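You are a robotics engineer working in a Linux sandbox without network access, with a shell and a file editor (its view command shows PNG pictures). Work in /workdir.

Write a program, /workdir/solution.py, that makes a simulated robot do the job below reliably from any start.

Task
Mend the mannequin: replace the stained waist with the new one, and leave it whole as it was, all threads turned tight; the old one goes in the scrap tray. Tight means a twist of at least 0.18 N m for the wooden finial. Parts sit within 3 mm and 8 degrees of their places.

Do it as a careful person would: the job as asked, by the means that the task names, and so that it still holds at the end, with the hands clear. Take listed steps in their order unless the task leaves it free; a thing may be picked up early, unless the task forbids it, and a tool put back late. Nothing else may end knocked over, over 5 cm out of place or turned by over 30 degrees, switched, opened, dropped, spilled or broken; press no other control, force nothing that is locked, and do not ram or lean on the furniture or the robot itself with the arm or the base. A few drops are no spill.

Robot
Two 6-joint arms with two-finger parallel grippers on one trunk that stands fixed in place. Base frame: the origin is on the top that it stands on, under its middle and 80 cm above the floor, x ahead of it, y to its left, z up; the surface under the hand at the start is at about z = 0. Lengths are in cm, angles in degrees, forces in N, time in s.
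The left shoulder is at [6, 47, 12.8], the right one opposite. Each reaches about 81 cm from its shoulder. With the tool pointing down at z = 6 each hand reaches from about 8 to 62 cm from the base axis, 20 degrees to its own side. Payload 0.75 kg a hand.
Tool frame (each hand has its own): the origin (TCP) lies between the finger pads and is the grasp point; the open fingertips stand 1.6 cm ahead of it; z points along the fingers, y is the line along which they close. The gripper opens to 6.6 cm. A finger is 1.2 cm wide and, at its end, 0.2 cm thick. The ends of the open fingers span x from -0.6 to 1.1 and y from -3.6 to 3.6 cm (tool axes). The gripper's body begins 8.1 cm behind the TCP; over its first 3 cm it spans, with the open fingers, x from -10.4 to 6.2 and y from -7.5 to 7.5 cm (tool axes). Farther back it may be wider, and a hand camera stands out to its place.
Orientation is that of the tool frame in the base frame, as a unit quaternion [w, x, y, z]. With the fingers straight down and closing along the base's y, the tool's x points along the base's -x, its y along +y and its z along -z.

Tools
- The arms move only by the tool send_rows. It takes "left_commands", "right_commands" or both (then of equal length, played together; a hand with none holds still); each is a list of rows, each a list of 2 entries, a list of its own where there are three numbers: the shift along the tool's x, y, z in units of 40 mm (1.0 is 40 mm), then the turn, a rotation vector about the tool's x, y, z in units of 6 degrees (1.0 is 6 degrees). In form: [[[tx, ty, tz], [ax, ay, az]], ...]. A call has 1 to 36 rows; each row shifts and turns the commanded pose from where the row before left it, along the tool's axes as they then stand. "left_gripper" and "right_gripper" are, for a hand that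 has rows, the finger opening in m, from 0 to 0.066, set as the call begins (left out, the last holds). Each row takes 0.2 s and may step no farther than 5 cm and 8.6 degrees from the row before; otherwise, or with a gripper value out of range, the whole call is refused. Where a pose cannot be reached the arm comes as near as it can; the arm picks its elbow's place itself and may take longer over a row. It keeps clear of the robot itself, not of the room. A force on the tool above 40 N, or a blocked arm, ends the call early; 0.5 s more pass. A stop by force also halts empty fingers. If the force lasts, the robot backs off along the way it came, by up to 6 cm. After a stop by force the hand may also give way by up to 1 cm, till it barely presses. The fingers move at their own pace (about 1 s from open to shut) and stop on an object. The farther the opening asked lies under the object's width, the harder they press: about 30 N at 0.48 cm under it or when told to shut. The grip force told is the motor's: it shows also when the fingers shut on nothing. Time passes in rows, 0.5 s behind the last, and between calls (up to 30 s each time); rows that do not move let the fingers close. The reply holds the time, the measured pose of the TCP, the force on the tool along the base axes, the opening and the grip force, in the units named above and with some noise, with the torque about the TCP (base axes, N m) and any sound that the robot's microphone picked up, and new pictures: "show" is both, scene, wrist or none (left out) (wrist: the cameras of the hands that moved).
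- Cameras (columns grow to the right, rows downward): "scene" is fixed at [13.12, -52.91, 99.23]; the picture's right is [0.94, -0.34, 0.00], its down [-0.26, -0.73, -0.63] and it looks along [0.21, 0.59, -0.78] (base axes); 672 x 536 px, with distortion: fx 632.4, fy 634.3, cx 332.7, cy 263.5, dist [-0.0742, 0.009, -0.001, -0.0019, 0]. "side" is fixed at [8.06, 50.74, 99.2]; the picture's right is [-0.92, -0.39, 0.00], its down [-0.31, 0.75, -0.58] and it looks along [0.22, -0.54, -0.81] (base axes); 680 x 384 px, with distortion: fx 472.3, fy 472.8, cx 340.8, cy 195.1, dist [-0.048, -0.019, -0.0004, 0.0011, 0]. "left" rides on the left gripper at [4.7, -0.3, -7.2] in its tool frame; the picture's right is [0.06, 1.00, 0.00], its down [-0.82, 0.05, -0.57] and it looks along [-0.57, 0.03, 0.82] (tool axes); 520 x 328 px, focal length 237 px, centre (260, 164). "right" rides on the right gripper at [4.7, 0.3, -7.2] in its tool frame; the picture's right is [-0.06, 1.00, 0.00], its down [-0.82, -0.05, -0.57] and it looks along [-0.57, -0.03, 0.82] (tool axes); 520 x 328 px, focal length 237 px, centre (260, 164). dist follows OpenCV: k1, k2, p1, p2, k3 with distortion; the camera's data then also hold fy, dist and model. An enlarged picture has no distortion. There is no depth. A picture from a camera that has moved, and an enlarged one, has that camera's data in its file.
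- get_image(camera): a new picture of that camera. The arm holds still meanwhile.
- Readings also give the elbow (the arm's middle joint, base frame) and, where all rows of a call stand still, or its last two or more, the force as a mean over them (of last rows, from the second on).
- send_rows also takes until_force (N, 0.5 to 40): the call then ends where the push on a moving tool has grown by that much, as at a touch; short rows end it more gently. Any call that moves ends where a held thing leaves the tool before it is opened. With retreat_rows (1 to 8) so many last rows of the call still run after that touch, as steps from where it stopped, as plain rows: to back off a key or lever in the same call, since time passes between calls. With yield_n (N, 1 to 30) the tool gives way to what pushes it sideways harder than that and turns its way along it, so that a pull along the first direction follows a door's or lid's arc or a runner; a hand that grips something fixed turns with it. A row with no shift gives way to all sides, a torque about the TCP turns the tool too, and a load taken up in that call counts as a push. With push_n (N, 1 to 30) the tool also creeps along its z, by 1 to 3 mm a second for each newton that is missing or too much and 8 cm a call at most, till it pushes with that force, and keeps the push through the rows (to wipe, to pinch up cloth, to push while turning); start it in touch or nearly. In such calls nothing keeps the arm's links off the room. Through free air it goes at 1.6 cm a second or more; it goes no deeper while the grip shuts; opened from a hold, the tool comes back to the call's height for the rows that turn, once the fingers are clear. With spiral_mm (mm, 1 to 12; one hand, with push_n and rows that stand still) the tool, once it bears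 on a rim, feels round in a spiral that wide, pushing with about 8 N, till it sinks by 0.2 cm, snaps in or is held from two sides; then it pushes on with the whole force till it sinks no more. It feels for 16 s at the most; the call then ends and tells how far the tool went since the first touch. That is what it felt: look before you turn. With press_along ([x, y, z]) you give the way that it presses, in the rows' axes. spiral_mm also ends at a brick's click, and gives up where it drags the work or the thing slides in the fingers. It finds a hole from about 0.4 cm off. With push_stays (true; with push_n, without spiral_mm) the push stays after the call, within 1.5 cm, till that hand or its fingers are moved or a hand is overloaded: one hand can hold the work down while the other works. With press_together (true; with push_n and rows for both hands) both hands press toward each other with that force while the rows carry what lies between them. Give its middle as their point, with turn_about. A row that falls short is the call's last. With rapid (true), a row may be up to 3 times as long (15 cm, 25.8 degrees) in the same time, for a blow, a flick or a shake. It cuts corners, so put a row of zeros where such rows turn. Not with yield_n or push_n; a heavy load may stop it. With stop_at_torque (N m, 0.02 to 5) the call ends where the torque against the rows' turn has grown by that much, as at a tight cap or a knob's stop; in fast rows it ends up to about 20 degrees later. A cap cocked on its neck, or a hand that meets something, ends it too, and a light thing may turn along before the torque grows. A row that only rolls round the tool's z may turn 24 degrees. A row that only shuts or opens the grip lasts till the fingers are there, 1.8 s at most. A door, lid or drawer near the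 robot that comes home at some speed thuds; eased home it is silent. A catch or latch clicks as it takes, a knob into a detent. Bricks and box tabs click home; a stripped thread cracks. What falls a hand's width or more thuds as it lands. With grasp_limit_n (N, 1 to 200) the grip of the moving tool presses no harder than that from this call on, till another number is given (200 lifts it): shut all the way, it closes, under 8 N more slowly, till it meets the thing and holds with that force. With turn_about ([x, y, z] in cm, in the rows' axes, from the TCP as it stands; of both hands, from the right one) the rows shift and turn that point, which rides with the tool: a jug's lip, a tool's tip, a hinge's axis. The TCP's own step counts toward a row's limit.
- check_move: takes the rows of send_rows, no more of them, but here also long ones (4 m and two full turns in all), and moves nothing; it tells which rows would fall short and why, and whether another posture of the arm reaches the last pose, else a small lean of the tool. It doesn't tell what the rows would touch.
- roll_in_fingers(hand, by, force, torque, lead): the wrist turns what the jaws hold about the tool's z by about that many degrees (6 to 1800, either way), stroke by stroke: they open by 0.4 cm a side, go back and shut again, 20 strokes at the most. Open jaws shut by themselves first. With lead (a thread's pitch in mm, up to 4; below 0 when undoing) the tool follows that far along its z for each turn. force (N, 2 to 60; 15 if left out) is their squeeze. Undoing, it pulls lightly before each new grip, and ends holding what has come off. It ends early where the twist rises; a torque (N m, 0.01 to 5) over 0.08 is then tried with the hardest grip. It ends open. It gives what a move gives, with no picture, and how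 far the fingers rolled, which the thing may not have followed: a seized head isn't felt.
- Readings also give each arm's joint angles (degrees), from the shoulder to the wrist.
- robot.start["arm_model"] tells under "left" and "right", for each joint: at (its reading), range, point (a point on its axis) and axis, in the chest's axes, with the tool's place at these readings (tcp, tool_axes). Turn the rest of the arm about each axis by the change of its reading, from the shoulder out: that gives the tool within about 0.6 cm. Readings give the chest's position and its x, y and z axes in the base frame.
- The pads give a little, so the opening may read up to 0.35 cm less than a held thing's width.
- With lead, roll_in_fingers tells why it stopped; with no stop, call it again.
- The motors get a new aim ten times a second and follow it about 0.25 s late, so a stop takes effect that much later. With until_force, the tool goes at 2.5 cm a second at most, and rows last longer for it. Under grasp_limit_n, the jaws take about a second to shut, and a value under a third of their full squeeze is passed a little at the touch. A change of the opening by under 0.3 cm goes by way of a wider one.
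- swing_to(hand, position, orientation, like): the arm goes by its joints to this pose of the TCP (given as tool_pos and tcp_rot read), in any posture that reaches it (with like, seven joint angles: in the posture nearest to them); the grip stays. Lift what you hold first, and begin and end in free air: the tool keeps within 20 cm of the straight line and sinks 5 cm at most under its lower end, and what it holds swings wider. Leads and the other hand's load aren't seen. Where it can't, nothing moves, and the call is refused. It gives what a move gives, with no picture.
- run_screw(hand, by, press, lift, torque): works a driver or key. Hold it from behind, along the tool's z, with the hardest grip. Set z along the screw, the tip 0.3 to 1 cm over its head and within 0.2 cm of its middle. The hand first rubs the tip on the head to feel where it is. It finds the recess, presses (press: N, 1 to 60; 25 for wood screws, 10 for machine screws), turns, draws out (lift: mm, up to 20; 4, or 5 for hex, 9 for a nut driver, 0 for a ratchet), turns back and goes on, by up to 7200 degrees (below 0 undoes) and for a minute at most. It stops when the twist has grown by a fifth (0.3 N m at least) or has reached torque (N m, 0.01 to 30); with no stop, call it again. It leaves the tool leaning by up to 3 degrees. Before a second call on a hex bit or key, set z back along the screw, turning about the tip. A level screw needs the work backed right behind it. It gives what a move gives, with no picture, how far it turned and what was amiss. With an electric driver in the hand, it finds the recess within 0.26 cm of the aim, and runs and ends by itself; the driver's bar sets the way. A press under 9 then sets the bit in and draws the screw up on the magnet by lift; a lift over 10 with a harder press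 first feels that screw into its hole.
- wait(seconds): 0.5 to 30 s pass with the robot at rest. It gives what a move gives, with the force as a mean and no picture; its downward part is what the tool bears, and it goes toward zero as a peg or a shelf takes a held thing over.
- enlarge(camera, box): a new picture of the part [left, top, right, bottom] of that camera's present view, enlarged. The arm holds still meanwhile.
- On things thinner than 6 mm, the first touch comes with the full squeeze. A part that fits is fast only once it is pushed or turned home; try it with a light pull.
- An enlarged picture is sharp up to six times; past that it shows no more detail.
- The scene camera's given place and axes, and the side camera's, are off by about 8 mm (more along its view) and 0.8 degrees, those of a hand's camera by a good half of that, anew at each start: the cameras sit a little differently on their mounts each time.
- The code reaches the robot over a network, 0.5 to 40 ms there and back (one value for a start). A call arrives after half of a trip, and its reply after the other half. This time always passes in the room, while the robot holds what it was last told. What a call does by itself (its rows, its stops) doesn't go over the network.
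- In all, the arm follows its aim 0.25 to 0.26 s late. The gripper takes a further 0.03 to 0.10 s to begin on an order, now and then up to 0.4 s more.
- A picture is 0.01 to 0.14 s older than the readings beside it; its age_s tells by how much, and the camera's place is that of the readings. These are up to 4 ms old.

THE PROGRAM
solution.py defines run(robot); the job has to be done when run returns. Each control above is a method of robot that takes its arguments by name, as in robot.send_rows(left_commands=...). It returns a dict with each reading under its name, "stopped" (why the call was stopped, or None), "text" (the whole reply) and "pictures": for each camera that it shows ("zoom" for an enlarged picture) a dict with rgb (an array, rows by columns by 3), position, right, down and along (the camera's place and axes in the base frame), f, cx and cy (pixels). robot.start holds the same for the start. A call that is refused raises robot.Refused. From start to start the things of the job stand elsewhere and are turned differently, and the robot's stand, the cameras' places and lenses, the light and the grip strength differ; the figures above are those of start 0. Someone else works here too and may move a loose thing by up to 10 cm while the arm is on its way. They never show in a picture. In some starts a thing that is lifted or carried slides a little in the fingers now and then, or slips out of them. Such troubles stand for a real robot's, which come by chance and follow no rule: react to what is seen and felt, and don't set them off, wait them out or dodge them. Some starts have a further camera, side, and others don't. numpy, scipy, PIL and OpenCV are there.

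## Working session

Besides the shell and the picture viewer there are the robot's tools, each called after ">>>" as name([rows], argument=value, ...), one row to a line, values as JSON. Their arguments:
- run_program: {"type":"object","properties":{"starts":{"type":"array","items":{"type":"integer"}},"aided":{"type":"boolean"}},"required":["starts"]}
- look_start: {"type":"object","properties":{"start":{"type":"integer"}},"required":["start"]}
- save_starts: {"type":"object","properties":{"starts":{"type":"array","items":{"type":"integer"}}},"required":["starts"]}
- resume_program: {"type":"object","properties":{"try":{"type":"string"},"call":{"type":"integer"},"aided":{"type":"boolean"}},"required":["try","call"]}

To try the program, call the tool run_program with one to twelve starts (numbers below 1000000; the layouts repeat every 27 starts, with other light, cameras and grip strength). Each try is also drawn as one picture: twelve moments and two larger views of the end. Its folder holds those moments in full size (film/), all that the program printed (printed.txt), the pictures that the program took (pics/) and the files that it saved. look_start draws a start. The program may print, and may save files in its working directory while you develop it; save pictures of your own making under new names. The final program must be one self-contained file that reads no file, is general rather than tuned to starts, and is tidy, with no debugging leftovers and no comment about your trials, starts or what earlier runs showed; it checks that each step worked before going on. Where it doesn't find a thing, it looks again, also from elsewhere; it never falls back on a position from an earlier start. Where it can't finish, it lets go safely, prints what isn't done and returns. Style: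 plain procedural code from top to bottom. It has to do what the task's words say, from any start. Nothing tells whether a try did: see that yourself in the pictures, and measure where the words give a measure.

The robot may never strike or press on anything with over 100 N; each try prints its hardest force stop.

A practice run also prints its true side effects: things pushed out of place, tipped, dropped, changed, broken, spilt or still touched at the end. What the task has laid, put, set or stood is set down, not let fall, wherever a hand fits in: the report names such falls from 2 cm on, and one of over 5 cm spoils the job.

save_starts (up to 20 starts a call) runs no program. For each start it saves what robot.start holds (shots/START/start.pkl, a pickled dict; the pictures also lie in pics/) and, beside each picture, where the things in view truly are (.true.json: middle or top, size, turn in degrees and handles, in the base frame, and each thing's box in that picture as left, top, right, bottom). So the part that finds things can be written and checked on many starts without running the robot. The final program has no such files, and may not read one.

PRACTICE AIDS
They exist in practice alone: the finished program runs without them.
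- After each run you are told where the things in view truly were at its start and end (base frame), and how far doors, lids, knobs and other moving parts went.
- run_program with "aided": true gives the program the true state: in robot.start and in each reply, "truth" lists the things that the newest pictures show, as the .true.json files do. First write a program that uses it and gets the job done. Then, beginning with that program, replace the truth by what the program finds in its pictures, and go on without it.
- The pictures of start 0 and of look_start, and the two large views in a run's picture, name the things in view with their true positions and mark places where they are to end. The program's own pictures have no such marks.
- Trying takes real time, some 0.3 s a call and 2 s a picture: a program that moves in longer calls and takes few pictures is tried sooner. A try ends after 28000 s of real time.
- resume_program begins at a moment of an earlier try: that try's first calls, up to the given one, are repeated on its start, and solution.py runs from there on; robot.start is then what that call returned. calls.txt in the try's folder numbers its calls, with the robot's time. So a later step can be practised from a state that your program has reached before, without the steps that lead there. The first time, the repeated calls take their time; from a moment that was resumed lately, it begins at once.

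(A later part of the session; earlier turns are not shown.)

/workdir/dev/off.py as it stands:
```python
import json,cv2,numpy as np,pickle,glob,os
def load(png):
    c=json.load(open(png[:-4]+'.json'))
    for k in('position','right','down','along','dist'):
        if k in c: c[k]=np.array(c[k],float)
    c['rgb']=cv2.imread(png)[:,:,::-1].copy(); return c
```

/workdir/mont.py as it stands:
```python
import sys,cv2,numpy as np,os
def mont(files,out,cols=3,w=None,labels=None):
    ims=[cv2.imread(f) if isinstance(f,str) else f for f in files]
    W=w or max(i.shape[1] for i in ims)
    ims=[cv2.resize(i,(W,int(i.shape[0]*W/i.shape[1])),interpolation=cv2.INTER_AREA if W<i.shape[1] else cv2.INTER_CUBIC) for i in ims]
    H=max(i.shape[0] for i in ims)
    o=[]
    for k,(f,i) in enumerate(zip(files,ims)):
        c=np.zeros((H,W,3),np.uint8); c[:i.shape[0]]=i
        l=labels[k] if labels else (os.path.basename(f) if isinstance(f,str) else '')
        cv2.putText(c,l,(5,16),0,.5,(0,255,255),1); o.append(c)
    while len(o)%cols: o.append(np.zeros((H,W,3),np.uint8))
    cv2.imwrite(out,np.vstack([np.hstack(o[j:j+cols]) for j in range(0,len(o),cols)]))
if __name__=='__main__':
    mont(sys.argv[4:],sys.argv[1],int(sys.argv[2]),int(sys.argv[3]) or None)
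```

```bash
cd /workdir; cat dev/p2_vision.py dev/p3_kin.py
```

```text
# ---------------------------------------------------------------- pictures

PLANES = np.float32([[0.35, 1, 1], [0.45, 0, -1], [0.2, -1, 0]])


def view_of(picture):
    """A picture with its camera's data and its logarithmic planes: light, red less blue, red less green."""
    frame = pose(picture["position"], np.stack([picture[k] for k in ("right", "down", "along")], 1))
    frame[:3, :3] = Rotation.from_matrix(frame[:3, :3]).as_matrix()
    rgb = picture["rgb"].astype(np.float32) + 20
    return {"frame": frame, "f": np.array([picture["f"], picture.get("fy", picture["f"])]),
            "centre": np.array([picture["cx"], picture["cy"]]) - 0.5, "dist": picture.get("dist", np.zeros(5)),
            "rgb": rgb, "planes": np.log(rgb) @ PLANES, "size": np.array(rgb.shape[1::-1])}


def project(view, points):
    local = (np.asarray(points, float) - view["frame"][:3, 3]) @ view["frame"][:3, :3]
    flat = np.clip(local[..., :2] / np.maximum(local[..., 2:], 0.1), -1.6, 1.6)
    if np.any(view["dist"]):
        k1, k2, p1, p2, _ = view["dist"]
        x, y = flat[..., 0], flat[..., 1]
        r2 = np.minimum(x * x + y * y, 1.2)
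        scale = 1 + k1 * r2 + k2 * r2 * r2
        flat = np.stack([x * scale + 2 * p1 * x * y + p2 * (r2 + 2 * x * x),
                         y * scale + 2 * p2 * x * y + p1 * (r2 + 2 * y * y)], -1)
    return view["centre"] + view["f"] * flat


def in_picture(view, pixels, margin=2):
    return np.all((pixels > margin) & (pixels < view["size"] - 1 - margin), -1)


def sample(image, pixels):
    """The image's values at a two-dimensional array of pixel positions."""
    return cv2.remap(image, pixels.astype(np.float32), None, cv2.INTER_LINEAR,
                     borderMode=cv2.BORDER_REPLICATE)


def pixels_per_cm(view, point):
    return view["f"][0] / max(1.0, (point - view["frame"][:3, 3]) @ view["frame"][:3, 2])


# ---------------------------------------------------------------- what a shape looks like

def surface(shape, level, angle):
    """Points on a stack of rings; level counts the rings from the foot, angle goes round."""
    rings = shape["rings"]
    z, a, b, offset = (np.interp(level, np.arange(len(rings)), column) for column in rings.T)
    x, y = np.cos(angle), np.sin(angle)
    return np.stack(np.broadcast_arrays(a * x, offset + b * y, z), -1)


def facing(shape, level, angle, eye):
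    """The cosine between the surface's normal and the line of sight."""
    point = surface(shape, level, angle)
    normal = np.cross(surface(shape, level, angle + 1e-3) - point, surface(shape, level + 1e-3, angle) - point)
    return np.sum(unit(normal * 1e6) * unit(eye - point), -1)


def contains(shape, points, margin):
    z, a, b, offset = shape["rings"].T
    height = points[..., 2]
    x = points[..., 0] / np.maximum(np.interp(height, z, a) - margin, 1e-3)
    y = (points[..., 1] - np.interp(height, z, offset)) / np.maximum(np.interp(height, z, b) - margin, 1e-3)
    return (height > z[0] + margin) & (height < z[-1] - margin) & (x * x + y * y < 1)


def ring_marks(shape, eye, spacing):
    """Level, angle, direction (0 upward, 1 round) and kind of the lines that show on a shape."""
    rings, marks = shape["rings"], []
    last = len(rings) - 1
    count = int(np.clip(2 * np.pi * rings[:, 1:3].mean() / spacing, 24, 120))
    angles = (np.arange(count) + 0.5) * 2 * np.pi / count
    for band in range(last):
        count = max(1, int(np.linalg.norm(rings[band + 1, :3] - rings[band, :3]) / spacing))
        levels = band + (np.arange(count) + 0.5) / count
        cosine = facing(shape, levels[:, None], angles[None], eye)
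        following = np.roll(cosine, -1, 1)
        for i, j in zip(*np.nonzero(cosine * following < 0)):
            share = cosine[i, j] / (cosine[i, j] - following[i, j])
            marks.append((levels[i], angles[j] + share * (angles[1] - angles[0]), 0, EDGE))
        for seam, kind in shape.get("seams", ()):
            shown = facing(shape, levels, np.radians(seam), eye) > 0.3
            marks += [(level, np.radians(seam), 0, kind) for level in levels[shown]]
    for ring in range(last + 1):
        below = facing(shape, ring - 0.01, angles, eye) > 0 if ring else np.full(len(angles), eye[2] < rings[0, 0])
        above = (facing(shape, ring + 0.01, angles, eye) > 0 if ring < last
                 else np.full(len(angles), eye[2] > rings[-1, 0]))
        every = max(1, int(rings[:, 1:3].mean() / max(rings[ring, 1:3].mean(), 0.1)))
        marks += [(ring, angle, 1, EDGE) for angle in angles[below != above][::every]]
        if ring in (0, last):
            marks += [(ring, angle, 1, CREASE) for angle in angles[below & above][::every]]
    return np.array(marks, float).reshape(-1, 4)


def along_line(start, end, spacing):
    start, end = np.array(start, float), np.array(end, float)
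    count = max(2, int(np.linalg.norm(end - start) / spacing))
    points = start + ((np.arange(count) + 0.5) / count)[:, None] * (end - start)
    return points, np.tile(unit(end - start), (count, 1))


def shape_lines(shape, eye, spacing):
    """Points, directions and kinds of the lines on a shape, in its own frame, seen from the eye."""
    pieces = []
    if "rings" in shape:
        level, angle, around, kind = ring_marks(shape, eye, spacing).T
        points = surface(shape, level, angle)
        ahead = surface(shape, level + 1e-3 * (1 - around), angle + 1e-3 * around)
        pieces.append((points, unit((ahead - points) * 1e3), kind))
    for start, end, one_side, other_side in shape.get("edges", ()):
        sight = unit(eye - np.array(start))
        shown = [sight @ side > 0.02 for side in (one_side, other_side)]
        if any(shown):
            points, directions = along_line(start, end, spacing / 2)
            pieces.append((points, directions, np.full(len(points), CREASE if all(shown) else EDGE)))
    if not pieces:
        return np.zeros((0, 3)), np.zeros((0, 3)), np.zeros(0)
    return tuple(np.concatenate(column) for column in zip(*pieces))


def hidden(points, eye, solids):
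    """Which points lie behind one of the solids, each a shape with its pose."""
    reach = np.linalg.norm(eye - points, axis=1)
    steps = np.minimum(np.geomspace(0.12, 16, 40)[None], 0.95 * reach[:, None])
    rays = points[:, None] + steps[..., None] * unit(eye - points)[:, None]
    result = np.zeros(len(points), bool)
    for shape, frame in solids:
        if "rings" in shape:
            result |= contains(shape, carry(inverse(frame), rays), 0.03).any(1)
        elif "opening" in shape:
            x, y, z = np.moveaxis(carry(inverse(frame), rays), -1, 0)
            back, out = FINGERTIP + 0.1 - z, np.abs(y) - shape["opening"] / 2
            result |= ((back > 0) & (np.abs(x) < 0.8 + 0.45 * back) & (out > 0) & (out < 0.6 + 0.5 * back)).any(1)
    return result


def body_lines(view, body, frame, others=(), spacing=None):
    """The visible lines of a body (shapes with their poses in it), in the body's frame."""
    eye = view["frame"][:3, 3]
    solids = [(shape, frame @ place) for shape, place in body]
    spacing = spacing or max(0.1, 5 / pixels_per_cm(view, solids[-1][1][:3, 3]))
    points, directions, kinds, owners = [], [], [], []
    for index, (shape, place) in enumerate(body):
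        point, direction, kind = shape_lines(shape, carry(inverse(frame @ place), eye), spacing)
        points.append(carry(place, point))
        directions.append(direction @ place[:3, :3].T)
        kinds.append(kind)
        owners.append(np.full(len(kind), index))
    points, directions, kinds, owners = map(np.concatenate, (points, directions, kinds, owners))
    placed = carry(frame, points)
    keep = in_picture(view, project(view, placed), 4)
    keep &= np.abs(np.sum(directions @ frame[:3, :3].T * unit(placed - eye), 1)) < 0.97
    keep[keep] = ~hidden(placed[keep], eye, solids + list(others))
    return points[keep], directions[keep], kinds[keep].astype(int), owners[keep]


def line_pixels(view, frame, points, directions):
    pixels = project(view, carry(frame, points))
    tangents = unit(project(view, carry(frame, points + 0.01 * directions)) - pixels)
    return pixels, tangents


def line_evidence(view, pixels, tangents, kinds, scale, reach):
    """How strongly (0 to 1) each line shows at each half-pixel offset across it."""
    widths = {SEAM: max(1.3, 0.075 * scale), TAPE: max(1.6, 0.19 * scale)}
    pad = max(12, int(2 * max(widths.values())) + 5)
    offsets = np.arange(-2 * reach - pad, 2 * reach + pad + 1) / 2
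    normals = tangents[:, ::-1] * [1, -1]
    grid = pixels[:, None] + offsets[None, :, None] * normals[:, None]
    profile = sum(sample(view["rgb"], grid + k * tangents[:, None]) for k in (-2, -1, 0, 1, 2)) / 5
    profile = cv2.GaussianBlur(profile, (7, 1), 1.0)
    rise = (np.roll(profile, -2, 1) - np.roll(profile, 2, 1)) / cv2.GaussianBlur(profile, (41, 1), 9.0)
    rise, profile = np.linalg.norm(rise @ PLANES * [1, 1.6, 1.6], axis=-1), np.log(profile) @ PLANES
    strength = rise / np.where(kinds == CREASE, 0.08, 0.11)[:, None]
    for kind, limit in ((SEAM, 0.07), (TAPE, 0.45)):
        gap = int(round(2 * widths[kind]))
        light = cv2.blur(profile[..., 0], (gap // 4 * 2 + 1, 1))
        left, right = np.roll(light, gap, 1) - light, np.roll(light, -gap, 1) - light
        dip = np.minimum((left + right) / 2, 1.6 * np.minimum(left, right))
        strength = np.where((kinds == kind)[:, None], np.maximum(dip, 0) / limit, strength)
    strength = np.where(in_picture(view, grid, 1), strength, 0)
    return offsets[pad:-pad], normals, strength[:, pad:-pad]


def line_peaks(offsets, strength):
    """The four best places of each line, to a fraction of a pixel, and their worth."""
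    left, middle, right = strength[:, :-2], strength[:, 1:-1], strength[:, 2:]
    peak = np.where((middle > left) & (middle >= right), middle, 0)
    shift = np.clip(0.25 * (left - right) / np.minimum(left - 2 * middle + right, -1e-6), -0.25, 0.25)
    best = np.argsort(-peak, 1)[:, :4]
    peak = np.take_along_axis(peak, best, 1)
    return np.take_along_axis(offsets[1:-1] + shift, best, 1), peak ** 2 / (1 + peak ** 2)


def refine(views, body, frame, prior, spread, pivot, others=(), reaches=(8, 5, 3)):
    """Draws the body's lines onto those in the views; gives the pose and the share of lines met.

    The pose is held to the prior by the spread (cm and degrees) about the pivot, a point of the body."""
    for reach in reaches:
        centre = carry(frame, pivot)
        slopes, places, worth, noise = [], [], [], []
        for view in views:
            points, directions, kinds, _ = body_lines(view, body, frame, others)
            if len(points) < 8:
                continue
            scale = pixels_per_cm(view, carry(frame, points.mean(0)))
            pixels, tangents = line_pixels(view, frame, points, directions)
            offsets, normals, strength = line_evidence(view, pixels, tangents, kinds, scale, reach + 1)
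            place, value = line_peaks(offsets, strength)
            moved = [project(view, carry(stepped(frame, 0.01 * axis, centre), points)) for axis in np.eye(6)]
            slopes.append(np.stack([np.sum((m - pixels) * normals, 1) / 0.01 for m in moved], 1))
            places.append(place)
            worth.append(value)
            noise.append(np.full(len(points), 0.45 + 0.012 * scale))
        if not slopes:
            return frame, 0.0
        slopes, places, worth, noise = map(np.concatenate, (slopes, places, worth, noise))
        away = np.concatenate([centre - carry(prior, pivot), turn_of(frame[:3, :3] @ prior[:3, :3].T)])
        stiffness, step = np.diag(1 / np.square(spread)), np.zeros(6)
        for width in np.geomspace(reach / 2, reach / 6, 7):
            width = np.maximum(width, noise)
            misses = places - (slopes @ step)[:, None]
            votes = worth * np.exp(-0.5 * (misses / width[:, None]) ** 2)
            total = votes.sum(1) + 1e-9
            weights = total / (total + 0.25) / (3 * width) ** 2
            pull = slopes.T @ (weights * (votes * misses).sum(1) / total) - stiffness @ (away + step)
            step += np.linalg.solve(slopes.T @ (weights[:, None] * slopes) + stiffness, pull)
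        frame = stepped(frame, step, centre)
    misses = places - (slopes @ step)[:, None]
    return frame, float((worth * np.exp(-0.5 * (misses / (1.5 * noise[:, None])) ** 2)).max(1).mean())


def table_white(view):
    """The colour of the bare table top, as this camera shows it."""
    x, y = np.meshgrid(np.arange(8.0, 56), np.arange(-60.0, 60))
    pixels = project(view, np.stack([x, y, 0 * x], -1))
    values = sample(view["planes"], pixels)[in_picture(view, pixels)]
    values = values[values[:, 0] > np.percentile(values[:, 0], 45)]
    return np.median(values[values[:, 0] <= np.percentile(values[:, 0], 85)], 0)


def colour_map(view, colour):
    """How well (0 to 1) each pixel has this colour."""
    values = cv2.GaussianBlur(view["planes"], (0, 0), 0.8) - view["white"]
    low, high = np.array(COLOURS[colour], np.float32).T
    inside = np.minimum(values - low, high - values) / np.float32([0.3, 0.06, 0.04]) + 0.5
    return np.clip(inside.min(-1), 0, 1).astype(np.float32)


def line_maps(view, scale, kinds):
    """For each kind of line and each of eight directions, how strongly it shows at each pixel."""
    def slope(image, dx, dy):
        return cv2.Sobel(image, cv2.CV_32F, dx, dy, ksize=3, scale=1 / (8 if dx + dy == 1 else 4))

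    maps = {}
    for kind in kinds:
        blur = {SEAM: max(0.8, 0.045 * scale), TAPE: max(1.0, 0.1 * scale)}.get(kind, max(0.8, 0.03 * scale))
        image = cv2.GaussianBlur(view["planes"] * np.float32([1, 1.6, 1.6]), (0, 0), blur)
        size = np.hypot(blur, 0.7)
        if kind == EDGE:
            gx, gy = slope(image, 1, 0), slope(image, 0, 1)
            xx, xy, yy = (np.sum(product, -1) for product in (gx * gx, gx * gy, gy * gy))
        else:
            gx, gy, xx, xy, yy = (slope(image[..., 0], *order) for order in ((1, 0), (0, 1), (2, 0), (1, 1), (0, 2)))
        for direction in range(8):
            c, s = float(np.cos(direction * np.pi / 8)), float(np.sin(direction * np.pi / 8))
            across, along = s * s * xx - 2 * s * c * xy + c * c * yy, c * c * xx + 2 * s * c * xy + s * s * yy
            if kind == EDGE:
                strength = (np.sqrt(np.abs(across)) - 1.5 * np.sqrt(np.abs(along))) * size / 0.035
            else:
                strength = (across - np.abs(along)) * size ** 2 - np.abs(c * gy - s * gx) * size
                strength /= 0.025 if kind == SEAM else 0.2
            strength = np.maximum(strength, 0).astype(np.float32) ** 2
            maps[kind, direction] = strength / (1 + strength)
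    return maps


def body_patches(view, body, frame, others):
    """Points spread over the visible surface of a body, in its frame, and their colours."""
    eye, points, colours = view["frame"][:3, 3], [np.zeros((0, 3))], []
    for shape, place in body:
        if "colour" in shape:
            rings = shape["rings"]
            heights = np.linspace(rings[0, 0], rings[-1, 0], 7)[1:-1:2]
            level, angle = np.meshgrid(np.interp(heights, rings[:, 0], np.arange(len(rings))), np.arange(0.2, 6.3, 0.45))
            shown = facing(shape, level, angle, carry(inverse(frame @ place), eye)) > 0.25
            found = [surface(shape, level[shown], angle[shown])]
            for end, sign in ((0, -1), (len(rings) - 1, 1)):
                if "seams" in shape and sign * (carry(inverse(frame @ place), eye)[2] - rings[end, 0]) > 3:
                    found.append(surface(shape, end, np.arange(0.2, 6.3, 0.45)) * [0.75, 0.75, 1])
            points.append(carry(place, np.concatenate(found)))
            colours += [shape["colour"]] * len(points[-1])
    points = np.concatenate(points)
    keep = ~hidden(carry(frame, points), eye, [(shape, frame @ place) for shape, place in body] + list(others))
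    return points[keep], np.array(colours)[keep]


def search(view, body, priors, spread, pivot, others=(), tries=40):
    """Slides the body over the whole range of each prior; gives the best poses with their priors."""
    scale = pixels_per_cm(view, carry(priors[0], pivot))
    sets = [body_lines(view, body, prior, others) for prior in priors]
    extent = max([np.ptp(lines[0], axis=0).max() for lines in sets if len(lines[0])], default=0)
    if extent == 0:
        return []
    shrink = min(1.0, 70 / (extent * scale))
    reach = int(np.clip(3 * max(spread[:3]) * scale * shrink, 4, 60))
    cell = int(round(2 / shrink)) | 1
    size = tuple(int(n) for n in np.round(view["size"] * shrink))
    ratio = np.array(size) / view["size"]

    def coarse(image, widen):
        image = cv2.resize(cv2.dilate(image, np.ones((cell, cell))) if widen else image, size, interpolation=cv2.INTER_AREA)
        if widen:
            image = cv2.GaussianBlur(image, (0, 0), 0.7) - 0.6 * cv2.GaussianBlur(image, (0, 0), 6)
        return cv2.copyMakeBorder(image, *[2 * reach + 1] * 4, cv2.BORDER_CONSTANT, value=0 if widen else 0.3)

    kinds = {EDGE} | {kind for lines in sets for kind in lines[2] if kind != CREASE}
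    maps = {key: coarse(image, True) for key, image in line_maps(view, scale, kinds).items()}
    maps.update({(colour, 0): 0.5 * coarse(colour_map(view, colour), False)
                 for colour in {shape["colour"] for shape, _ in body if "colour" in shape}})
    shifts = np.arange(-reach, reach + 1)
    shifts = np.stack(np.meshgrid(shifts, shifts), -1) / (scale * shrink) @ view["frame"][:3, :2].T
    generator, found = np.random.default_rng(0), []
    for prior, (points, directions, kinds, _) in zip(priors, sets):
        if len(points) < 20:
            continue
        chosen = generator.permutation(len(points))[:200]
        points, directions, kinds = points[chosen], directions[chosen], np.where(kinds == CREASE, EDGE, kinds)[chosen]
        patches, colours = body_patches(view, body, prior, others)
        weights = np.r_[np.full(len(points), 1 / len(points)), np.full(len(patches), 1 / max(1, len(patches)))]
        for attempt in range(tries):
            step = generator.normal(size=6) * spread * (attempt > 0)
            step[:3] = (step[:3] @ view["frame"][:3, 2]) * view["frame"][:3, 2]
            frame = stepped(prior, step, carry(prior, pivot))
            pixels, tangents = line_pixels(view, frame, points, directions)
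            keys = list(zip(kinds, np.round(np.arctan2(*tangents.T[::-1]) * 8 / np.pi).astype(int) % 8))
            keys += [(colour, 0) for colour in colours]
            pixels = np.concatenate([pixels, project(view, carry(frame, patches))])
            cells = np.clip(np.round((pixels + 0.5) * ratio - 0.5).astype(int) + reach + 1, 0, np.array(size) + 2 * reach + 1)
            score = -0.006 * (np.sum(((shifts + step[:3]) / spread[:3]) ** 2, -1) + np.sum((step[3:] / spread[3:]) ** 2))
            for key, (u, v), weight in zip(keys, cells, weights):
                score += weight * maps[key][v:v + 2 * reach + 1, u:u + 2 * reach + 1]
            best = np.unravel_index(np.argmax(score), score.shape)
            found.append((score[best], shifted(frame, shifts[best]), prior))
    found.sort(key=lambda entry: -entry[0])
    return [(frame, prior, 1 / shrink) for _, frame, prior in found]


def locate(views, body, priors, spread, pivot, others=(), tries=40, rivals=3):
    """The pose of the body that suits the views best, near one of the priors, and its score."""
    spread, pivot, best, started = np.array(spread, float), np.array(pivot, float), (priors[0], 0.0), []
    corners = pivot + 3 * np.r_[np.eye(3), -np.eye(3)]
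    for frame, prior, cell in search(views[0], body, priors, spread, pivot, others, tries):
        if any(np.abs(carry(frame, corners) - carry(other, corners)).max() < 0.5 for other in started):
            continue
        started.append(frame)
        reaches = (int(2.5 * cell) + 4, int(1.5 * cell) + 3, int(0.7 * cell) + 3, 3)
        best = max(best, refine(views, body, frame, prior, spread, pivot, others, reaches), key=lambda fit: fit[1])
        if len(started) == rivals:
            break
    return best


# ---------------------------------------------------------------- the arms' geometry

SIDE = {"left": 1, "right": -1}
UPPER_ARM, FOREARM, HAND = np.array([5.955, 30.0]), 30.0, 20.0
JOINT_LOW = np.array([-170, -100, 20, -168, 0, -168])
JOINT_HIGH = np.array([170, 67, 168, 168, 122, 168])


def shoulder_of(hand):
    return np.array([6.0, 47.0 * SIDE[hand], 12.8])


def arm_chain(hand, joints):
    """The elbow, the wrist and the tool's pose at these joint angles."""
    base = turn([0, 0, joints[0]])
    elbow = shoulder_of(hand) + base @ turn([0, joints[1], 0]) @ [UPPER_ARM[0], 0, UPPER_ARM[1]]
    forearm = base @ turn([0, joints[1] + joints[2], 0])
    wrist = elbow + FOREARM * forearm[:, 2]
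    axes = forearm @ turn([0, 0, joints[3]]) @ turn([0, joints[4], 0]) @ turn([0, 0, joints[5]])
    return elbow, wrist, pose(wrist + HAND * axes[:, 2], axes)


def joints_for(hand, tool):
    """The joint angles for a tool pose, with the elbow up and the wrist not flipped, or None."""
    reach = tool[:3, 3] - HAND * tool[:3, 2] - shoulder_of(hand)
    out, span, upper = np.hypot(*reach[:2]), np.linalg.norm(reach), np.linalg.norm(UPPER_ARM)
    cosine = (span ** 2 - upper ** 2 - FOREARM ** 2) / (2 * upper * FOREARM)
    if abs(cosine) >= 1:
        return None
    bend, offset = np.arccos(cosine), np.arctan2(*UPPER_ARM)
    lift = np.arctan2(out, reach[2]) - np.arctan2(FOREARM * np.sin(bend), upper + FOREARM * cosine)
    first = [heading(reach), np.degrees(lift - offset), np.degrees(bend + offset)]
    rest = (turn([0, 0, first[0]]) @ turn([0, first[1] + first[2], 0])).T @ tool[:3, :3]
    return np.array(first + [heading(rest[:, 2]), np.degrees(np.arccos(np.clip(rest[2, 2], -1, 1))),
                             heading([-rest[2, 0], rest[2, 1]])])


def tool_pose(place, bearing, lean, roll=0):
    """The tool leaning from straight down toward the bearing, its camera on the lower side."""
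    return pose(place, turn([0, 0, bearing]) @ turn([0, 180 - lean, 0]) @ turn([0, 0, roll]))
```

```bash
cd /workdir; cat dev/p4_motion.py dev/x.py dev/vis.py; cat dev/e7.py
```

```text
# ---------------------------------------------------------------- moving the arms

ARMS = {}
JOINT_FRICTION = np.array([0.15, 0.6, 0.3, 0.15, 0.25, 0.15])
JOINT_PLAY = np.array([0.15, 0.12, 0.2, 0.5, 0.4, 0.5])


def note(reply):
    for hand, arm in ARMS.items():
        if hand + "_tool_pos" in reply:
            w, x, y, z = reply[hand + "_tcp_rot"]
            arm["read"] = pose(reply[hand + "_tool_pos"], Rotation.from_quat([x, y, z, w]).as_matrix())
            arm["opening"] = reply[hand + "_grip_width"]
            arm["force"] = np.array(reply[hand + "_contact_force"])
            arm["torque"] = np.array(reply[hand + "_ft_torque"])
    return reply


def set_up_arms(robot):
    for hand, side in SIDE.items():
        axes = [[0.06 * side, -0.8169, -0.5737], [0.9982, 0.049 * side, 0.0344 * side], [0, -0.5747, 0.8184]]
        ARMS[hand] = {"mount": pose([4.7, -0.3 * side, -7.2], Rotation.from_matrix(axes).as_matrix()),
                      "white": table_white(view_of(robot.start["pictures"][hand])),
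                      "sag": np.array([0, -0.5, 0, 0, 0, 0]),
                      "shift": np.zeros(3), "twist": np.eye(3), "held": None}
    note(robot.start)
    for arm in ARMS.values():
        arm["aim"] = arm["read"]


def tool_of(hand):
    """Where the tool truly is: its reading with the error that its camera last measured."""
    arm = ARMS[hand]
    return pose(arm["read"][:3, 3] + arm["shift"], arm["twist"] @ arm["read"][:3, :3])


def reading_for(hand, tool):
    return pose(tool[:3, 3] - ARMS[hand]["shift"], ARMS[hand]["twist"].T @ tool[:3, :3])


def gap(one, other):
    """The distance and the angle between two poses."""
    return np.linalg.norm(one[:3, 3] - other[:3, 3]), np.linalg.norm(turn_of(one[:3, :3].T @ other[:3, :3]))


def between(start, end, step, angle=6):
    """Evenly spaced poses on the straight way from one pose to another, the first left out."""
    count = int(np.ceil(max(1, *np.divide(gap(start, end), [step, angle]))))
    spin = turn_of(start[:3, :3].T @ end[:3, :3])
    return [pose(start[:3, 3] + share * (end[:3, 3] - start[:3, 3]), start[:3, :3] @ turn(share * spin))
            for share in np.arange(1, count + 1) / count]


def send(robot, hand, aims, **options):
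    """Sends the hand's command through these poses; gives the reason if it was stopped."""
    arm, rows, last = ARMS[hand], [], ARMS[hand]["aim"]
    for aim in aims:
        for following in between(last, aim, 4.9, 8.5):
            step = inverse(last) @ following
            rows.append([(step[:3, 3] / 4).tolist(), (turn_of(step[:3, :3]) / 6).tolist()])
            last = following
    for first in range(0, len(rows), 36):
        reply = note(robot.send_rows(**{hand + "_commands": rows[first:first + 36]}, **options))
        if reply["stopped"] or "out of reach" in reply["text"]:
            arm["aim"] = arm["read"]
            return reply["stopped"] or "out of reach"
    arm["aim"] = last
    return None


def follow(robot, hand, path, learn=True, **options):
    """Plays a path of joint angles, each joint's command leading by as much as friction holds it back."""
    arm = ARMS[hand]
    angles = np.array([joints_for(hand, arm["read"])] + path)
    steps = np.diff(angles, axis=0)
    travelled = np.abs(angles[1:] - angles[np.maximum(np.arange(len(steps)) - 2, 0)])
    leads = arm["sag"] + JOINT_FRICTION * np.sign(steps) * np.clip(travelled / JOINT_PLAY, 0, 1)
    commands = list(angles[1:] + leads)
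    commands[-1:] = [commands[-1] - share * steps[-1] for share in (0.4, 0.15, 0.04, 0)]
    stopped = send(robot, hand, [arm_chain(hand, command)[2] for command in commands], **options)
    if learn and not stopped:
        arm["sag"] = np.clip(arm["sag"] + 0.7 * (path[-1] - joints_for(hand, arm["read"])), -3, 3)
    return stopped


def glide(robot, hand, goal, step=1.5, learn=True, **options):
    """Moves the tool in a straight line."""
    path = [joints_for(hand, reading_for(hand, tool)) for tool in between(tool_of(hand), goal, step)]
    if any(joints is None for joints in path):
        return "out of reach"
    return follow(robot, hand, path, learn, **options)


def settle(robot, hand, goal, step=1.5, within=0.07):
    """Moves the tool in a straight line and corrects it till it is there."""
    for _ in range(5):
        distance, angle = gap(tool_of(hand), goal)
        if distance < within and angle < 7 * within:
            break
        stopped = glide(robot, hand, goal, step)
        if stopped:
            return stopped
    return None


def set_grip(robot, hand, opening, force=200):
    arm = ARMS[hand]
    stopped = send(robot, hand, [arm["aim"]], **{hand + "_gripper": opening / 100}, grasp_limit_n=force)
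    return stopped


def hand_view(robot, hand):
    view = view_of(note(robot.get_image(camera=hand))["pictures"][hand])
    view["frame"], view["white"] = tool_of(hand) @ ARMS[hand]["mount"], ARMS[hand]["white"]
    return view


def calibrate(robot, hand):
    """Finds how the hand's camera sits on its mount, from where it shows the fingers."""
    view = hand_view(robot, hand)
    view["frame"] = ARMS[hand]["mount"]
    frame, score = locate([view], [(fingers(ARMS[hand]["opening"]), np.eye(4))], [np.eye(4)],
                          [0.35, 0.35, 0.35, 0.3, 0.3, 0.3], view["frame"][:3, 3], tries=25)
    if score > 0.75:
        ARMS[hand]["mount"] = inverse(frame) @ view["frame"]
    return score


def in_hand(hand):
    """The fingers and what they hold, as solids that may hide other things."""
    arm, tool = ARMS[hand], tool_of(hand)
    solids = [({"opening": arm["opening"]}, tool)]
    return solids + ([(SHAPES[arm["held"][0]], tool @ arm["held"][1])] if arm["held"] else [])


def align(hand, view, body, frame, spread):
    """Corrects the hand's error from where its camera shows a body whose pose is known."""
    arm, tool = ARMS[hand], tool_of(hand)
    seen, score = locate([view], body, [frame], np.repeat(spread, 3), carry(inverse(frame), tool[:3, 3]), in_hand(hand))
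    tool = frame @ inverse(seen) @ tool
    arm["shift"], arm["twist"] = tool[:3, 3] - arm["read"][:3, 3], tool[:3, :3] @ arm["read"][:3, :3].T
    view["frame"] = tool @ arm["mount"]
    return score


import pickle,time
np.set_printoptions(precision=2, suppress=True, linewidth=200)
TRUTH={}; LOG=[]; CALLS=[0]
NAMES={'mannequin stand':'stand','hip section':'hip','stained waist':'stained','waist':'waist','bust section':'bust','shoulder section':'shoulder','neck section':'neck','wooden finial':'finial','scrap tray':'tray','spare part board':'board'}
_note=note
def note(r):
    _note(r); CALLS[0]+=1
    if 't' in r: TRUTH['t']=r['t']
    t=r.get('truth')
    if isinstance(t,dict): t=t['things']
    for e in t or []:
        if 'centre' in e and e['name'] in NAMES: TRUTH[NAMES[e['name']]]=e
    if r.get('stopped') or 'out of reach' in r.get('text',''): print('   STOPPED',r.get('stopped'),[l for l in r['text'].split('\n') if 'sound' in l or 'reach' in l or 'hear' in l])
    else:
        for l in r.get('text','').split('\n'):
            if any(w in l for w in('sound','thud','click','crack','heard')): print('   >>',l)
    return r
def tell(*names): print('   TRUE',' | '.join('%s %s y%s t%s'%(n,TRUTH[n]['centre'],TRUTH[n]['yaw'],TRUTH[n]['tilt']) for n in names if n in TRUTH))
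def st(hand,tag,goal=None):
    a=ARMS[hand]; T=tool_of(hand)
    print('%s t%.0f'%(tag,TRUTH['t']),*(('err',T[:3,3]-goal[:3,3],'%.1f'%gap(T,goal)[1]) if goal is not None else ('at',T[:3,3])),'F',a['force'],'T',a['torque'],'g',a['opening'])
def he(hand,tag,score): print('  ',tag,'score %.2f'%score,'shift',ARMS[hand]['shift'],'twist',turn_of(ARMS[hand]['twist']))
def stack(names): return [(SHAPES[n],pose([0,0,FOOT[n]])) for n in names]
def true_stand(): t=TRUTH['stand']; return upright(t['centre'][0],t['centre'][1],0,t['yaw'])
def keep(view,tag,**kw): LOG.append(dict(tag=tag,view={k:(v if k!='rgb' else (v-20).astype(np.uint8)) for k,v in view.items() if k!='planes'},**kw))
def save(): pickle.dump({'log':LOG,'arms':ARMS},open('log.pkl','wb'))
def travel(robot,hand,goal):
    a=joints_for(hand,ARMS[hand]['read']); b=joints_for(hand,reading_for(hand,goal))
    n=int(max(2,np.abs(b-a).max()/5)); return follow(robot,hand,[a+(b-a)*(k+1)/n for k in range(n)])
def zoom(robot,cam,P,rad):
    v=view_of(robot.start['pictures'][cam]); u=project(v,P); s=rad*pixels_per_cm(v,np.array(P,float)); W,H=v['size']
    z=view_of(note(robot.enlarge(camera=cam,box=[int(x) for x in (max(0,u[0]-s),max(0,u[1]-s),min(W,u[0]+s),min(H,u[1]+s))]))['pictures']['zoom']); z['white']=table_white(v); return z
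JLOG=[]
_follow=follow
def follow(robot,hand,path,learn=True,**kw):
    a=ARMS[hand]; q0=joints_for(hand,a['read']); r=_follow(robot,hand,path,learn,**kw)
    JLOG.append(dict(hand=hand,q0=q0,goal=path[-1],n=len(path),c=joints_for(hand,a['aim']),q=joints_for(hand,a['read']),sag=a['sag'],t=TRUTH['t'],F=a['force'])); return r
def save(): pickle.dump({'log':LOG,'arms':ARMS,'j':JLOG},open('log.pkl','wb'))

def pad(place,bearing,lean): return tool_pose(place,bearing,lean)@pose([-.3,0,-1.1])
def err(hand,G): return (tool_of(hand)[:3,3]-G[:3,3]).round(2).tolist()
import os
_d=os.path.dirname(__file__)
for _f in ('p0_head','p1_shapes','p2_vision','p3_kin'): exec(compile(open(f'{_d}/{_f}.py').read(),_f,'exec'))
import sys; sys.path.insert(0,_d); sys.path.insert(0,_d+'/..')
from off import load
from mont import mont
import pickle,json,glob
np.set_printoptions(precision=2, suppress=True, linewidth=170)
def draw(view,body,frame,others=(),im=None,k=1):
    if im is None: im=cv2.resize((view['rgb'][:,:,::-1]-20).astype(np.uint8),None,fx=k,fy=k,interpolation=cv2.INTER_CUBIC)
    p,d,kd,_=body_lines(view,body,frame,others)
    for u,c in zip(project(view,carry(frame,p)),kd):
        cv2.circle(im,tuple(np.round(((u+.5)*k-.5)*16).astype(int)),14,[(0,255,0),(255,255,0),(255,0,255),(0,0,255)][c],-1,cv2.LINE_AA,4)
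    return im
def whole(names=("base","hip","waist","bust","shoulder","neck","finial")): return [(SHAPES[n],pose([0,0,FOOT[n]])) for n in names]
def q2R(q): return Rotation.from_quat([q[1],q[2],q[3],q[0]]).as_matrix()
def shot(i):
    s=pickle.load(open(f'{_d}/../shots/{i}/start.pkl','rb')); T={}
    for c in ['scene','side','left','right']:
        for t in json.load(open(f'{_d}/../shots/{i}/pics/000_{c}.true.json'))['things']:
            if 'centre' in t: T.setdefault(t['name'],t)
    return s,T
def whole(names=("base","hip","stained","bust","shoulder","neck","finial")): return [(SHAPES[n],pose([0,0,FOOT[n]])) for n in names]
def rview(run,name,cam=None):
    """picture of a run, with the white of its camera"""
    v=view_of(load(f'{_d}/../runs/{run}/pics/{name}.png'))
    if cam is None:
        cam=name.split('_')[1]
        if cam=='zoom':
            cs={c:load(f'{_d}/../runs/{run}/pics/000_{c}.png') for c in('scene','side') if os.path.exists(f'{_d}/../runs/{run}/pics/000_{c}.png')}
            m=[c for c in cs if np.linalg.norm(cs[c]['position']-v['frame'][:3,3])<.1]
            cam=m[0] if m else 'right'
    v['white']=table_white(view_of(load(f'{_d}/../runs/{run}/pics/000_{cam}.png'))); v['cam']=cam
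    return v

def thaw(v):
    v=dict(v); rgb=v['rgb'].astype(np.float32)+(20 if v['rgb'].dtype==np.uint8 else 0); v['rgb']=rgb; v['planes']=np.log(rgb)@PLANES; return v
def run(robot):
    set_up_arms(robot); M=true_stand(); names=["base","hip","stained","bust","shoulder","neck","finial"]
    h='right' if M[1,3]<0 else 'left'; arm=ARMS[h]; sd=SIDE[h]
    travel(robot,h,tool_pose([24,38*sd,32],-25*sd,0)); print('cal',calibrate(robot,h),arm['mount'][:3,3])
    rad=heading(M[:3,3]-shoulder_of(h)); rise=0
    def at(b,back=0): return pad(M[:3,3]+[0,0,25.9+rise],rad+b,20)@pose([0,0,-back])
    def look(sp,tag):
        v=hand_view(robot,h); body=stack(names[:-1])+[(SHAPES['finial'],pose([0,0,24.8+rise]))]; s=align(h,v,body,M,sp); keep(v,tag,M=M,read=arm['read'],true=tool_of(h),hand=h,score=s,truth=dict(TRUTH),opening=arm['opening']); return s
    def arc(b0,b1,**kw):
        n=int(np.ceil(abs(b1-b0)/7)); return follow(robot,h,[joints_for(h,reading_for(h,at(b0+(b1-b0)*(k+1)/n))) for k in range(n)],**kw)
    travel(robot,h,at(0,6)); he(h,'look',look((1,3),'far'))
    for back in (3.5,1.5,0):
        glide(robot,h,at(0,back),1); print('  ',err(h,at(0,back)))
        if back!=1.5: he(h,'look',look((.3,1),'near'))
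    H=55
    arc(0,H); print('  ',err(h,at(H))); he(h,'look',look((.3,1),'end+')); 
    set_grip(robot,h,4.6)
    arc(H,-H); print('  ',err(h,at(-H))); he(h,'look',look((.3,1),'end-')); zs=[]
    for k in range(45):
        e0=err(h,at(-H))
        if np.linalg.norm(e0)>.15: glide(robot,h,at(-H))
        e1=err(h,at(-H)); set_grip(robot,h,0,200 if k==0 else 10); g=arm['opening']; T0=arm['torque'][2]
        if k==0:
            for j in range(5): arc(-H+4*j,-H+4*j+4,learn=False); hand_view(robot,h); print('    Tz',arm['torque'][2],TRUTH['stand']['yaw'],TRUTH['finial']['yaw'],TRUTH['stand']['tilt'])
            r=arc(-H+20,H,learn=False)
        else: r=arc(-H,H,learn=False)
        e2=err(h,at(H)); g2=arm['opening']; T1=arm['torque'][2]
        v=hand_view(robot,h); keep(v,'held',M=M,truth=dict(TRUTH)); f=TRUTH['finial']; s=TRUTH['stand']
        print(k,'t%.0f'%TRUTH['t'],e0,e1,e2,'g',g,g2,'Tz',T0,T1,'fin',f['centre'][2],f['yaw'],f['tilt'],'stand',s['centre'][:2],s['yaw'],s['tilt'])
        zs.append(f['centre'][2]-TRUTH['neck']['centre'][2]-2.8)
        if zs[-1]>1.25 or (k>6 and zs[-1]<=zs[-6]) or r: break
        rise=max(0,np.mean(zs[-2:])); set_grip(robot,h,4.6); arc(H,-H)
        if k%4==0:
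            hand_view(robot,h); M=true_stand(); look((.3,1),'again')
    G=shifted(at(H),[0,0,1.]); glide(robot,h,G,.3,learn=False); st(h,'pull',G); hand_view(robot,h); tell('stand','finial')
    zoom(robot,'scene',M[:3,3]+[0,0,25],4)
    save()
```

```bash
cd /workdir; cat dev/fing.py; echo ------; cat dev/a5.py; echo -----; cat dev/t2.py; echo ----; cat dev/t3.py; echo ---; cat dev/off.py; cat mont.py; ls runs/010_start1 runs/012_start0
```

```text
from vis import *
from scipy.optimize import least_squares
def q2R(q): return Rotation.from_quat([q[1],q[2],q[3],q[0]]).as_matrix()
data=[]
def add(pic,r,h,w,g):
    v=view_of(pic); T=pose(r[h+'_tool_pos'],q2R(r[h+'_tcp_rot'])); sg=1 if h=='left' else -1; v['frame']=pose([4.7,-.3*sg,-7.2],Rotation.from_matrix(np.array([[.06*sg,-.8169,-.5737],[.9982,.049*sg,.0344*sg],[0,-.5747,.8184]])).as_matrix()); data.append((v,w,g))
G={}
for i in range(29):
    s=pickle.load(open(f'shots/{i}/start.pkl','rb'))
    for h in('left','right'): add(s['pictures'][h],s,h,6.6,G.setdefault((i,h),len(G)))
L=pickle.load(open('runs/008_start0/log.pkl','rb'))
fs=sorted(glob.glob('runs/008_start0/pics/*zoom.png')); rs=[r for t,r,_,_ in L if t=='grip']
for k,f in enumerate(fs):
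    h=('left','right')[k%2]; add(load(f),rs[k//2],h,rs[k//2][h+'_grip_width'],G[(0,h)])
for h in('left','right'):
    M=np.array([d[0]['frame'] for d in data[:58] if d[2] in [G[(i,h)] for i in range(29)]]); print(h,M.mean(0)[:3].round(4).tolist(),M[:,:3,3].std(0))
def segs(x,w):
    A,B=x[0:3],x[3:6]; A1=np.array([x[6],x[7],-0.6]); B1=np.array([x[8],x[9],-1.8]); out=[]
    for s in(1,-1):
        f=lambda P:np.array([P[0],s*(P[1]+w/2),P[2]])
        for a,b,n in((A,A1,14),(A,B,10),(B,B1,14)):
            t=np.linspace(.12,.88,n)[:,None]; out.append((f(a)+t*(f(b)-f(a)),np.tile(unit(f(b)-f(a)),(n,1))))
    return np.concatenate([o[0] for o in out]),np.concatenate([o[1] for o in out])
x=np.array([.6,.1,1.6,-.6,0,1.6,1.5,.9,-2,.1]); off=np.zeros((len(G),6)); x0=x.copy()
F=lambda o:pose(o[:3],turn(o[3:]))
for reach in (16,16,12,8,5,3,2,2):
    obs=[]
    for v,w,g in data:
        P,D=segs(x,w); px,tg=line_pixels(v,F(off[g]),P,D); k=v['f'][0]/237
        o,n,s=line_evidence(v,px,tg,np.zeros(len(P),int),30,int(reach*k)+1); pl,val=line_peaks(o,s/4)
        b=np.argmax(val*np.exp(-.5*(pl/reach/k)**2),1); pl=pl[np.arange(len(P)),b]; val=val[np.arange(len(P)),b]
        obs.append((px+n*pl[:,None],n,(val>.25)*1.))
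    for it in range(4):
        n_=10+6*len(G); H=np.diag(np.r_[np.ones(10)*4,np.tile(1/np.array([.25,.25,.25,.3,.3,.3])**2,len(G))]); gr=-H@np.r_[x-x0,off.ravel()]; allr=[]
        for (v,w,g),(t,n,wt) in zip(data,obs):
            f=lambda z:np.sum((project(v,carry(F(z[10:]),segs(z[:10],w)[0]))-t)*n,1)
            z=np.r_[x,off[g]]; r=f(z); J=np.stack([(f(z+1e-3*e)-r)/1e-3 for e in np.eye(16)],1)
            c=max(.6,reach/3); W=wt/(1+(r/c)**2)/c**2; ix=np.r_[0:10,10+6*g:16+6*g]
            H[np.ix_(ix,ix)]+=J.T@(W[:,None]*J); gr[ix]-=J.T@(W*r); allr+=list(abs(r[wt>0]))
        d=np.linalg.solve(H,gr); x=x+d[:10]; off=off+d[10:].reshape(-1,6)
    print(reach,x,np.median(allr))
print('mean',off[0::2].mean(0),off[1::2].mean(0),'std',off.std(0)); print(off[:6])
ims=[]
for v,w,g in [data[0],data[1],data[58],data[62]]:
    im=(255*((v['rgb'][:,:,::-1]-20)/255.)**.55).astype(np.uint8)
    for u in project(v,carry(F(off[g]),segs(x,w)[0])): cv2.circle(im,tuple(np.round(u*16).astype(int)),12,(0,255,0),-1,cv2.LINE_AA,4)
    ims.append(im)
mont(ims,'v/a.png',2)
------
import pickle,numpy as np,sys
exec(open('dev/p0_head.py').read());exec(open('dev/p3_kin.py').read())
from scipy.optimize import least_squares
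np.set_printoptions(precision=2, suppress=True, linewidth=220,floatmode='fixed',sign=' ')
for run in sys.argv[1:]:
  L=pickle.load(open(f'runs/{run}/log.pkl','rb'))['log']
  for h in('right','left'):
    E=[e for e in L if e.get('hand')==h]
    if not E: continue
    def res(x):
        o=[]
        for e in E:
            T=arm_chain(h,joints_for(h,e['read'])+x[:6])[2]; T=shifted(T,x[6:9])@pose(x[9:12],turn(x[12:15]))
            o.append(np.r_[e['true'][:3,3]-T[:3,3],turn_of(e['true'][:3,:3]@T[:3,:3].T)])
        return np.array(o)
    for name,sp in(('joints only',[3]*6+[.03]*3+[.1]*3+[.3]*3),('free',[3]*6+[.3]*3+[1]*3+[2]*3)):
        r=least_squares(lambda x:np.r_[(res(x)/([.08]*3+[.3]*3)).ravel(),x/sp],np.zeros(15))
        print(run,h,name,r.x[:6],r.x[6:9],r.x[9:12],r.x[12:],'\n    rms',np.sqrt((res(r.x)**2).mean(0)),'max',np.abs(res(r.x)).max(0))
-----
from ba import *
A=upright(20.9,-5.8,0,-63);B=upright(32,-4,0,-90)
N=("base","hip","stained","bust","shoulder","neck","finial")
groups=[]
for run,fs,F,names in [('004_start1',['006_zoom','007_zoom'],A,N),('005_start0',['013_right','014_zoom','015_zoom'],B,N),('005_start0',['020_right','021_zoom','022_zoom'],B,N),('005_start0',['028_right','029_zoom','030_zoom'],B,N),('005_start0',['016_zoom'],B,N),('005_start0',['032_zoom'],B,N),
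     ('006_start1',['003_zoom'],A,N),('006_start1',['008_zoom'],A,N),('006_start1',['002_right'],A,N),('004_start1',['008_zoom'],upright(39.3,-7.9,-10.8,-3),['waist']),('005_start0',['016_zoom'],upright(48,-23.3,-10.8,91),['waist'])]:
    vs=[rview(run,f) for f in fs]; t=time.time()
    piv=np.array([0,0,12.8 if len(names)==1 else 24 if '006_s' in run else 18])
    G,s=locate(vs,whole(names),[F],[1,1,1]+([3,3,3] if vs[0]['cam']=='right' else [.8,.8,1]),piv)
    print(run,fs[0],round(s,2),carry(G,piv)-carry(F,piv),turn_of(G[:3,:3]@F[:3,:3].T),round(time.time()-t,1))
    groups.append(dict(views=vs,names=names,frame=G,pivot=piv,places=[pose([0,0,FOOT[n]]) for n in names]))
bundle(groups,freelist())
report(["hip","waist","bust","shoulder","neck","finial","base"])
ims=[]
for g in groups:
    for v in g['views']: ims.append(draw(v,[(SHAPES[n],p) for n,p in zip(g['names'],g['places'])],g['frame']))
mont([ims[i] for i in (1,3,4,9,13,16)],'/workdir/v/a.png',3,620)
----
from vis import *
import time
def nominal(hand):
    s=1 if hand=='left' else -1
    axes=np.array([[0.06*s,-0.8169,-0.5737],[0.9982,0.049*s,0.0344*s],[0,-0.5747,0.8184]])
    return pose([4.7,-0.3*s,-7.2],Rotation.from_matrix(axes).as_matrix())
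ims=[]
for i in range(0,29):
    s,T=shot(i); o=[]
    for h in('left','right'):
        v=view_of(s['pictures'][h]); v['frame']=nominal(h); t=time.time()
        body=[(fingers(6.6),np.eye(4))]
        F,sc=locate([v],body,[np.eye(4)],[.35,.35,.35,.3,.3,.3],v['frame'][:3,3],tries=25)
        M=inverse(F)@v['frame']
        o.append('%s %.2f %s %.1fs'%(h,sc,M[:3,3]-v['frame'][:3,3],time.time()-t))
        if i in(0,4): ims.append(draw(v,body,F))
    print(i,*o)
mont(ims,'/workdir/v/a.png',2)
---
import json,cv2,numpy as np,pickle,glob,os
def load(png):
    c=json.load(open(png[:-4]+'.json'))
    for k in('position','right','down','along','dist'):
        if k in c: c[k]=np.array(c[k],float)
    c['rgb']=cv2.imread(png)[:,:,::-1].copy(); return c
import sys,cv2,numpy as np,os
def mont(files,out,cols=3,w=None,labels=None):
    ims=[cv2.imread(f) if isinstance(f,str) else f for f in files]
    W=w or max(i.shape[1] for i in ims)
    ims=[cv2.resize(i,(W,int(i.shape[0]*W/i.shape[1])),interpolation=cv2.INTER_AREA if W<i.shape[1] else cv2.INTER_CUBIC) for i in ims]
    H=max(i.shape[0] for i in ims)
    o=[]
    for k,(f,i) in enumerate(zip(files,ims)):
        c=np.zeros((H,W,3),np.uint8); c[:i.shape[0]]=i
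        l=labels[k] if labels else (os.path.basename(f) if isinstance(f,str) else '')
        cv2.putText(c,l,(5,16),0,.5,(0,255,255),1); o.append(c)
    while len(o)%cols: o.append(np.zeros((H,W,3),np.uint8))
    cv2.imwrite(out,np.vstack([np.hstack(o[j:j+cols]) for j in range(0,len(o),cols)]))
if __name__=='__main__':
    mont(sys.argv[4:],sys.argv[1],int(sys.argv[2]),int(sys.argv[3]) or None)
runs/010_start1:
calls.txt
film
film.png
log.pkl
pics
printed.txt
solution.py

runs/012_start0:
calls.txt
film
film.png
log.pkl
pics
printed.txt
solution.py
```

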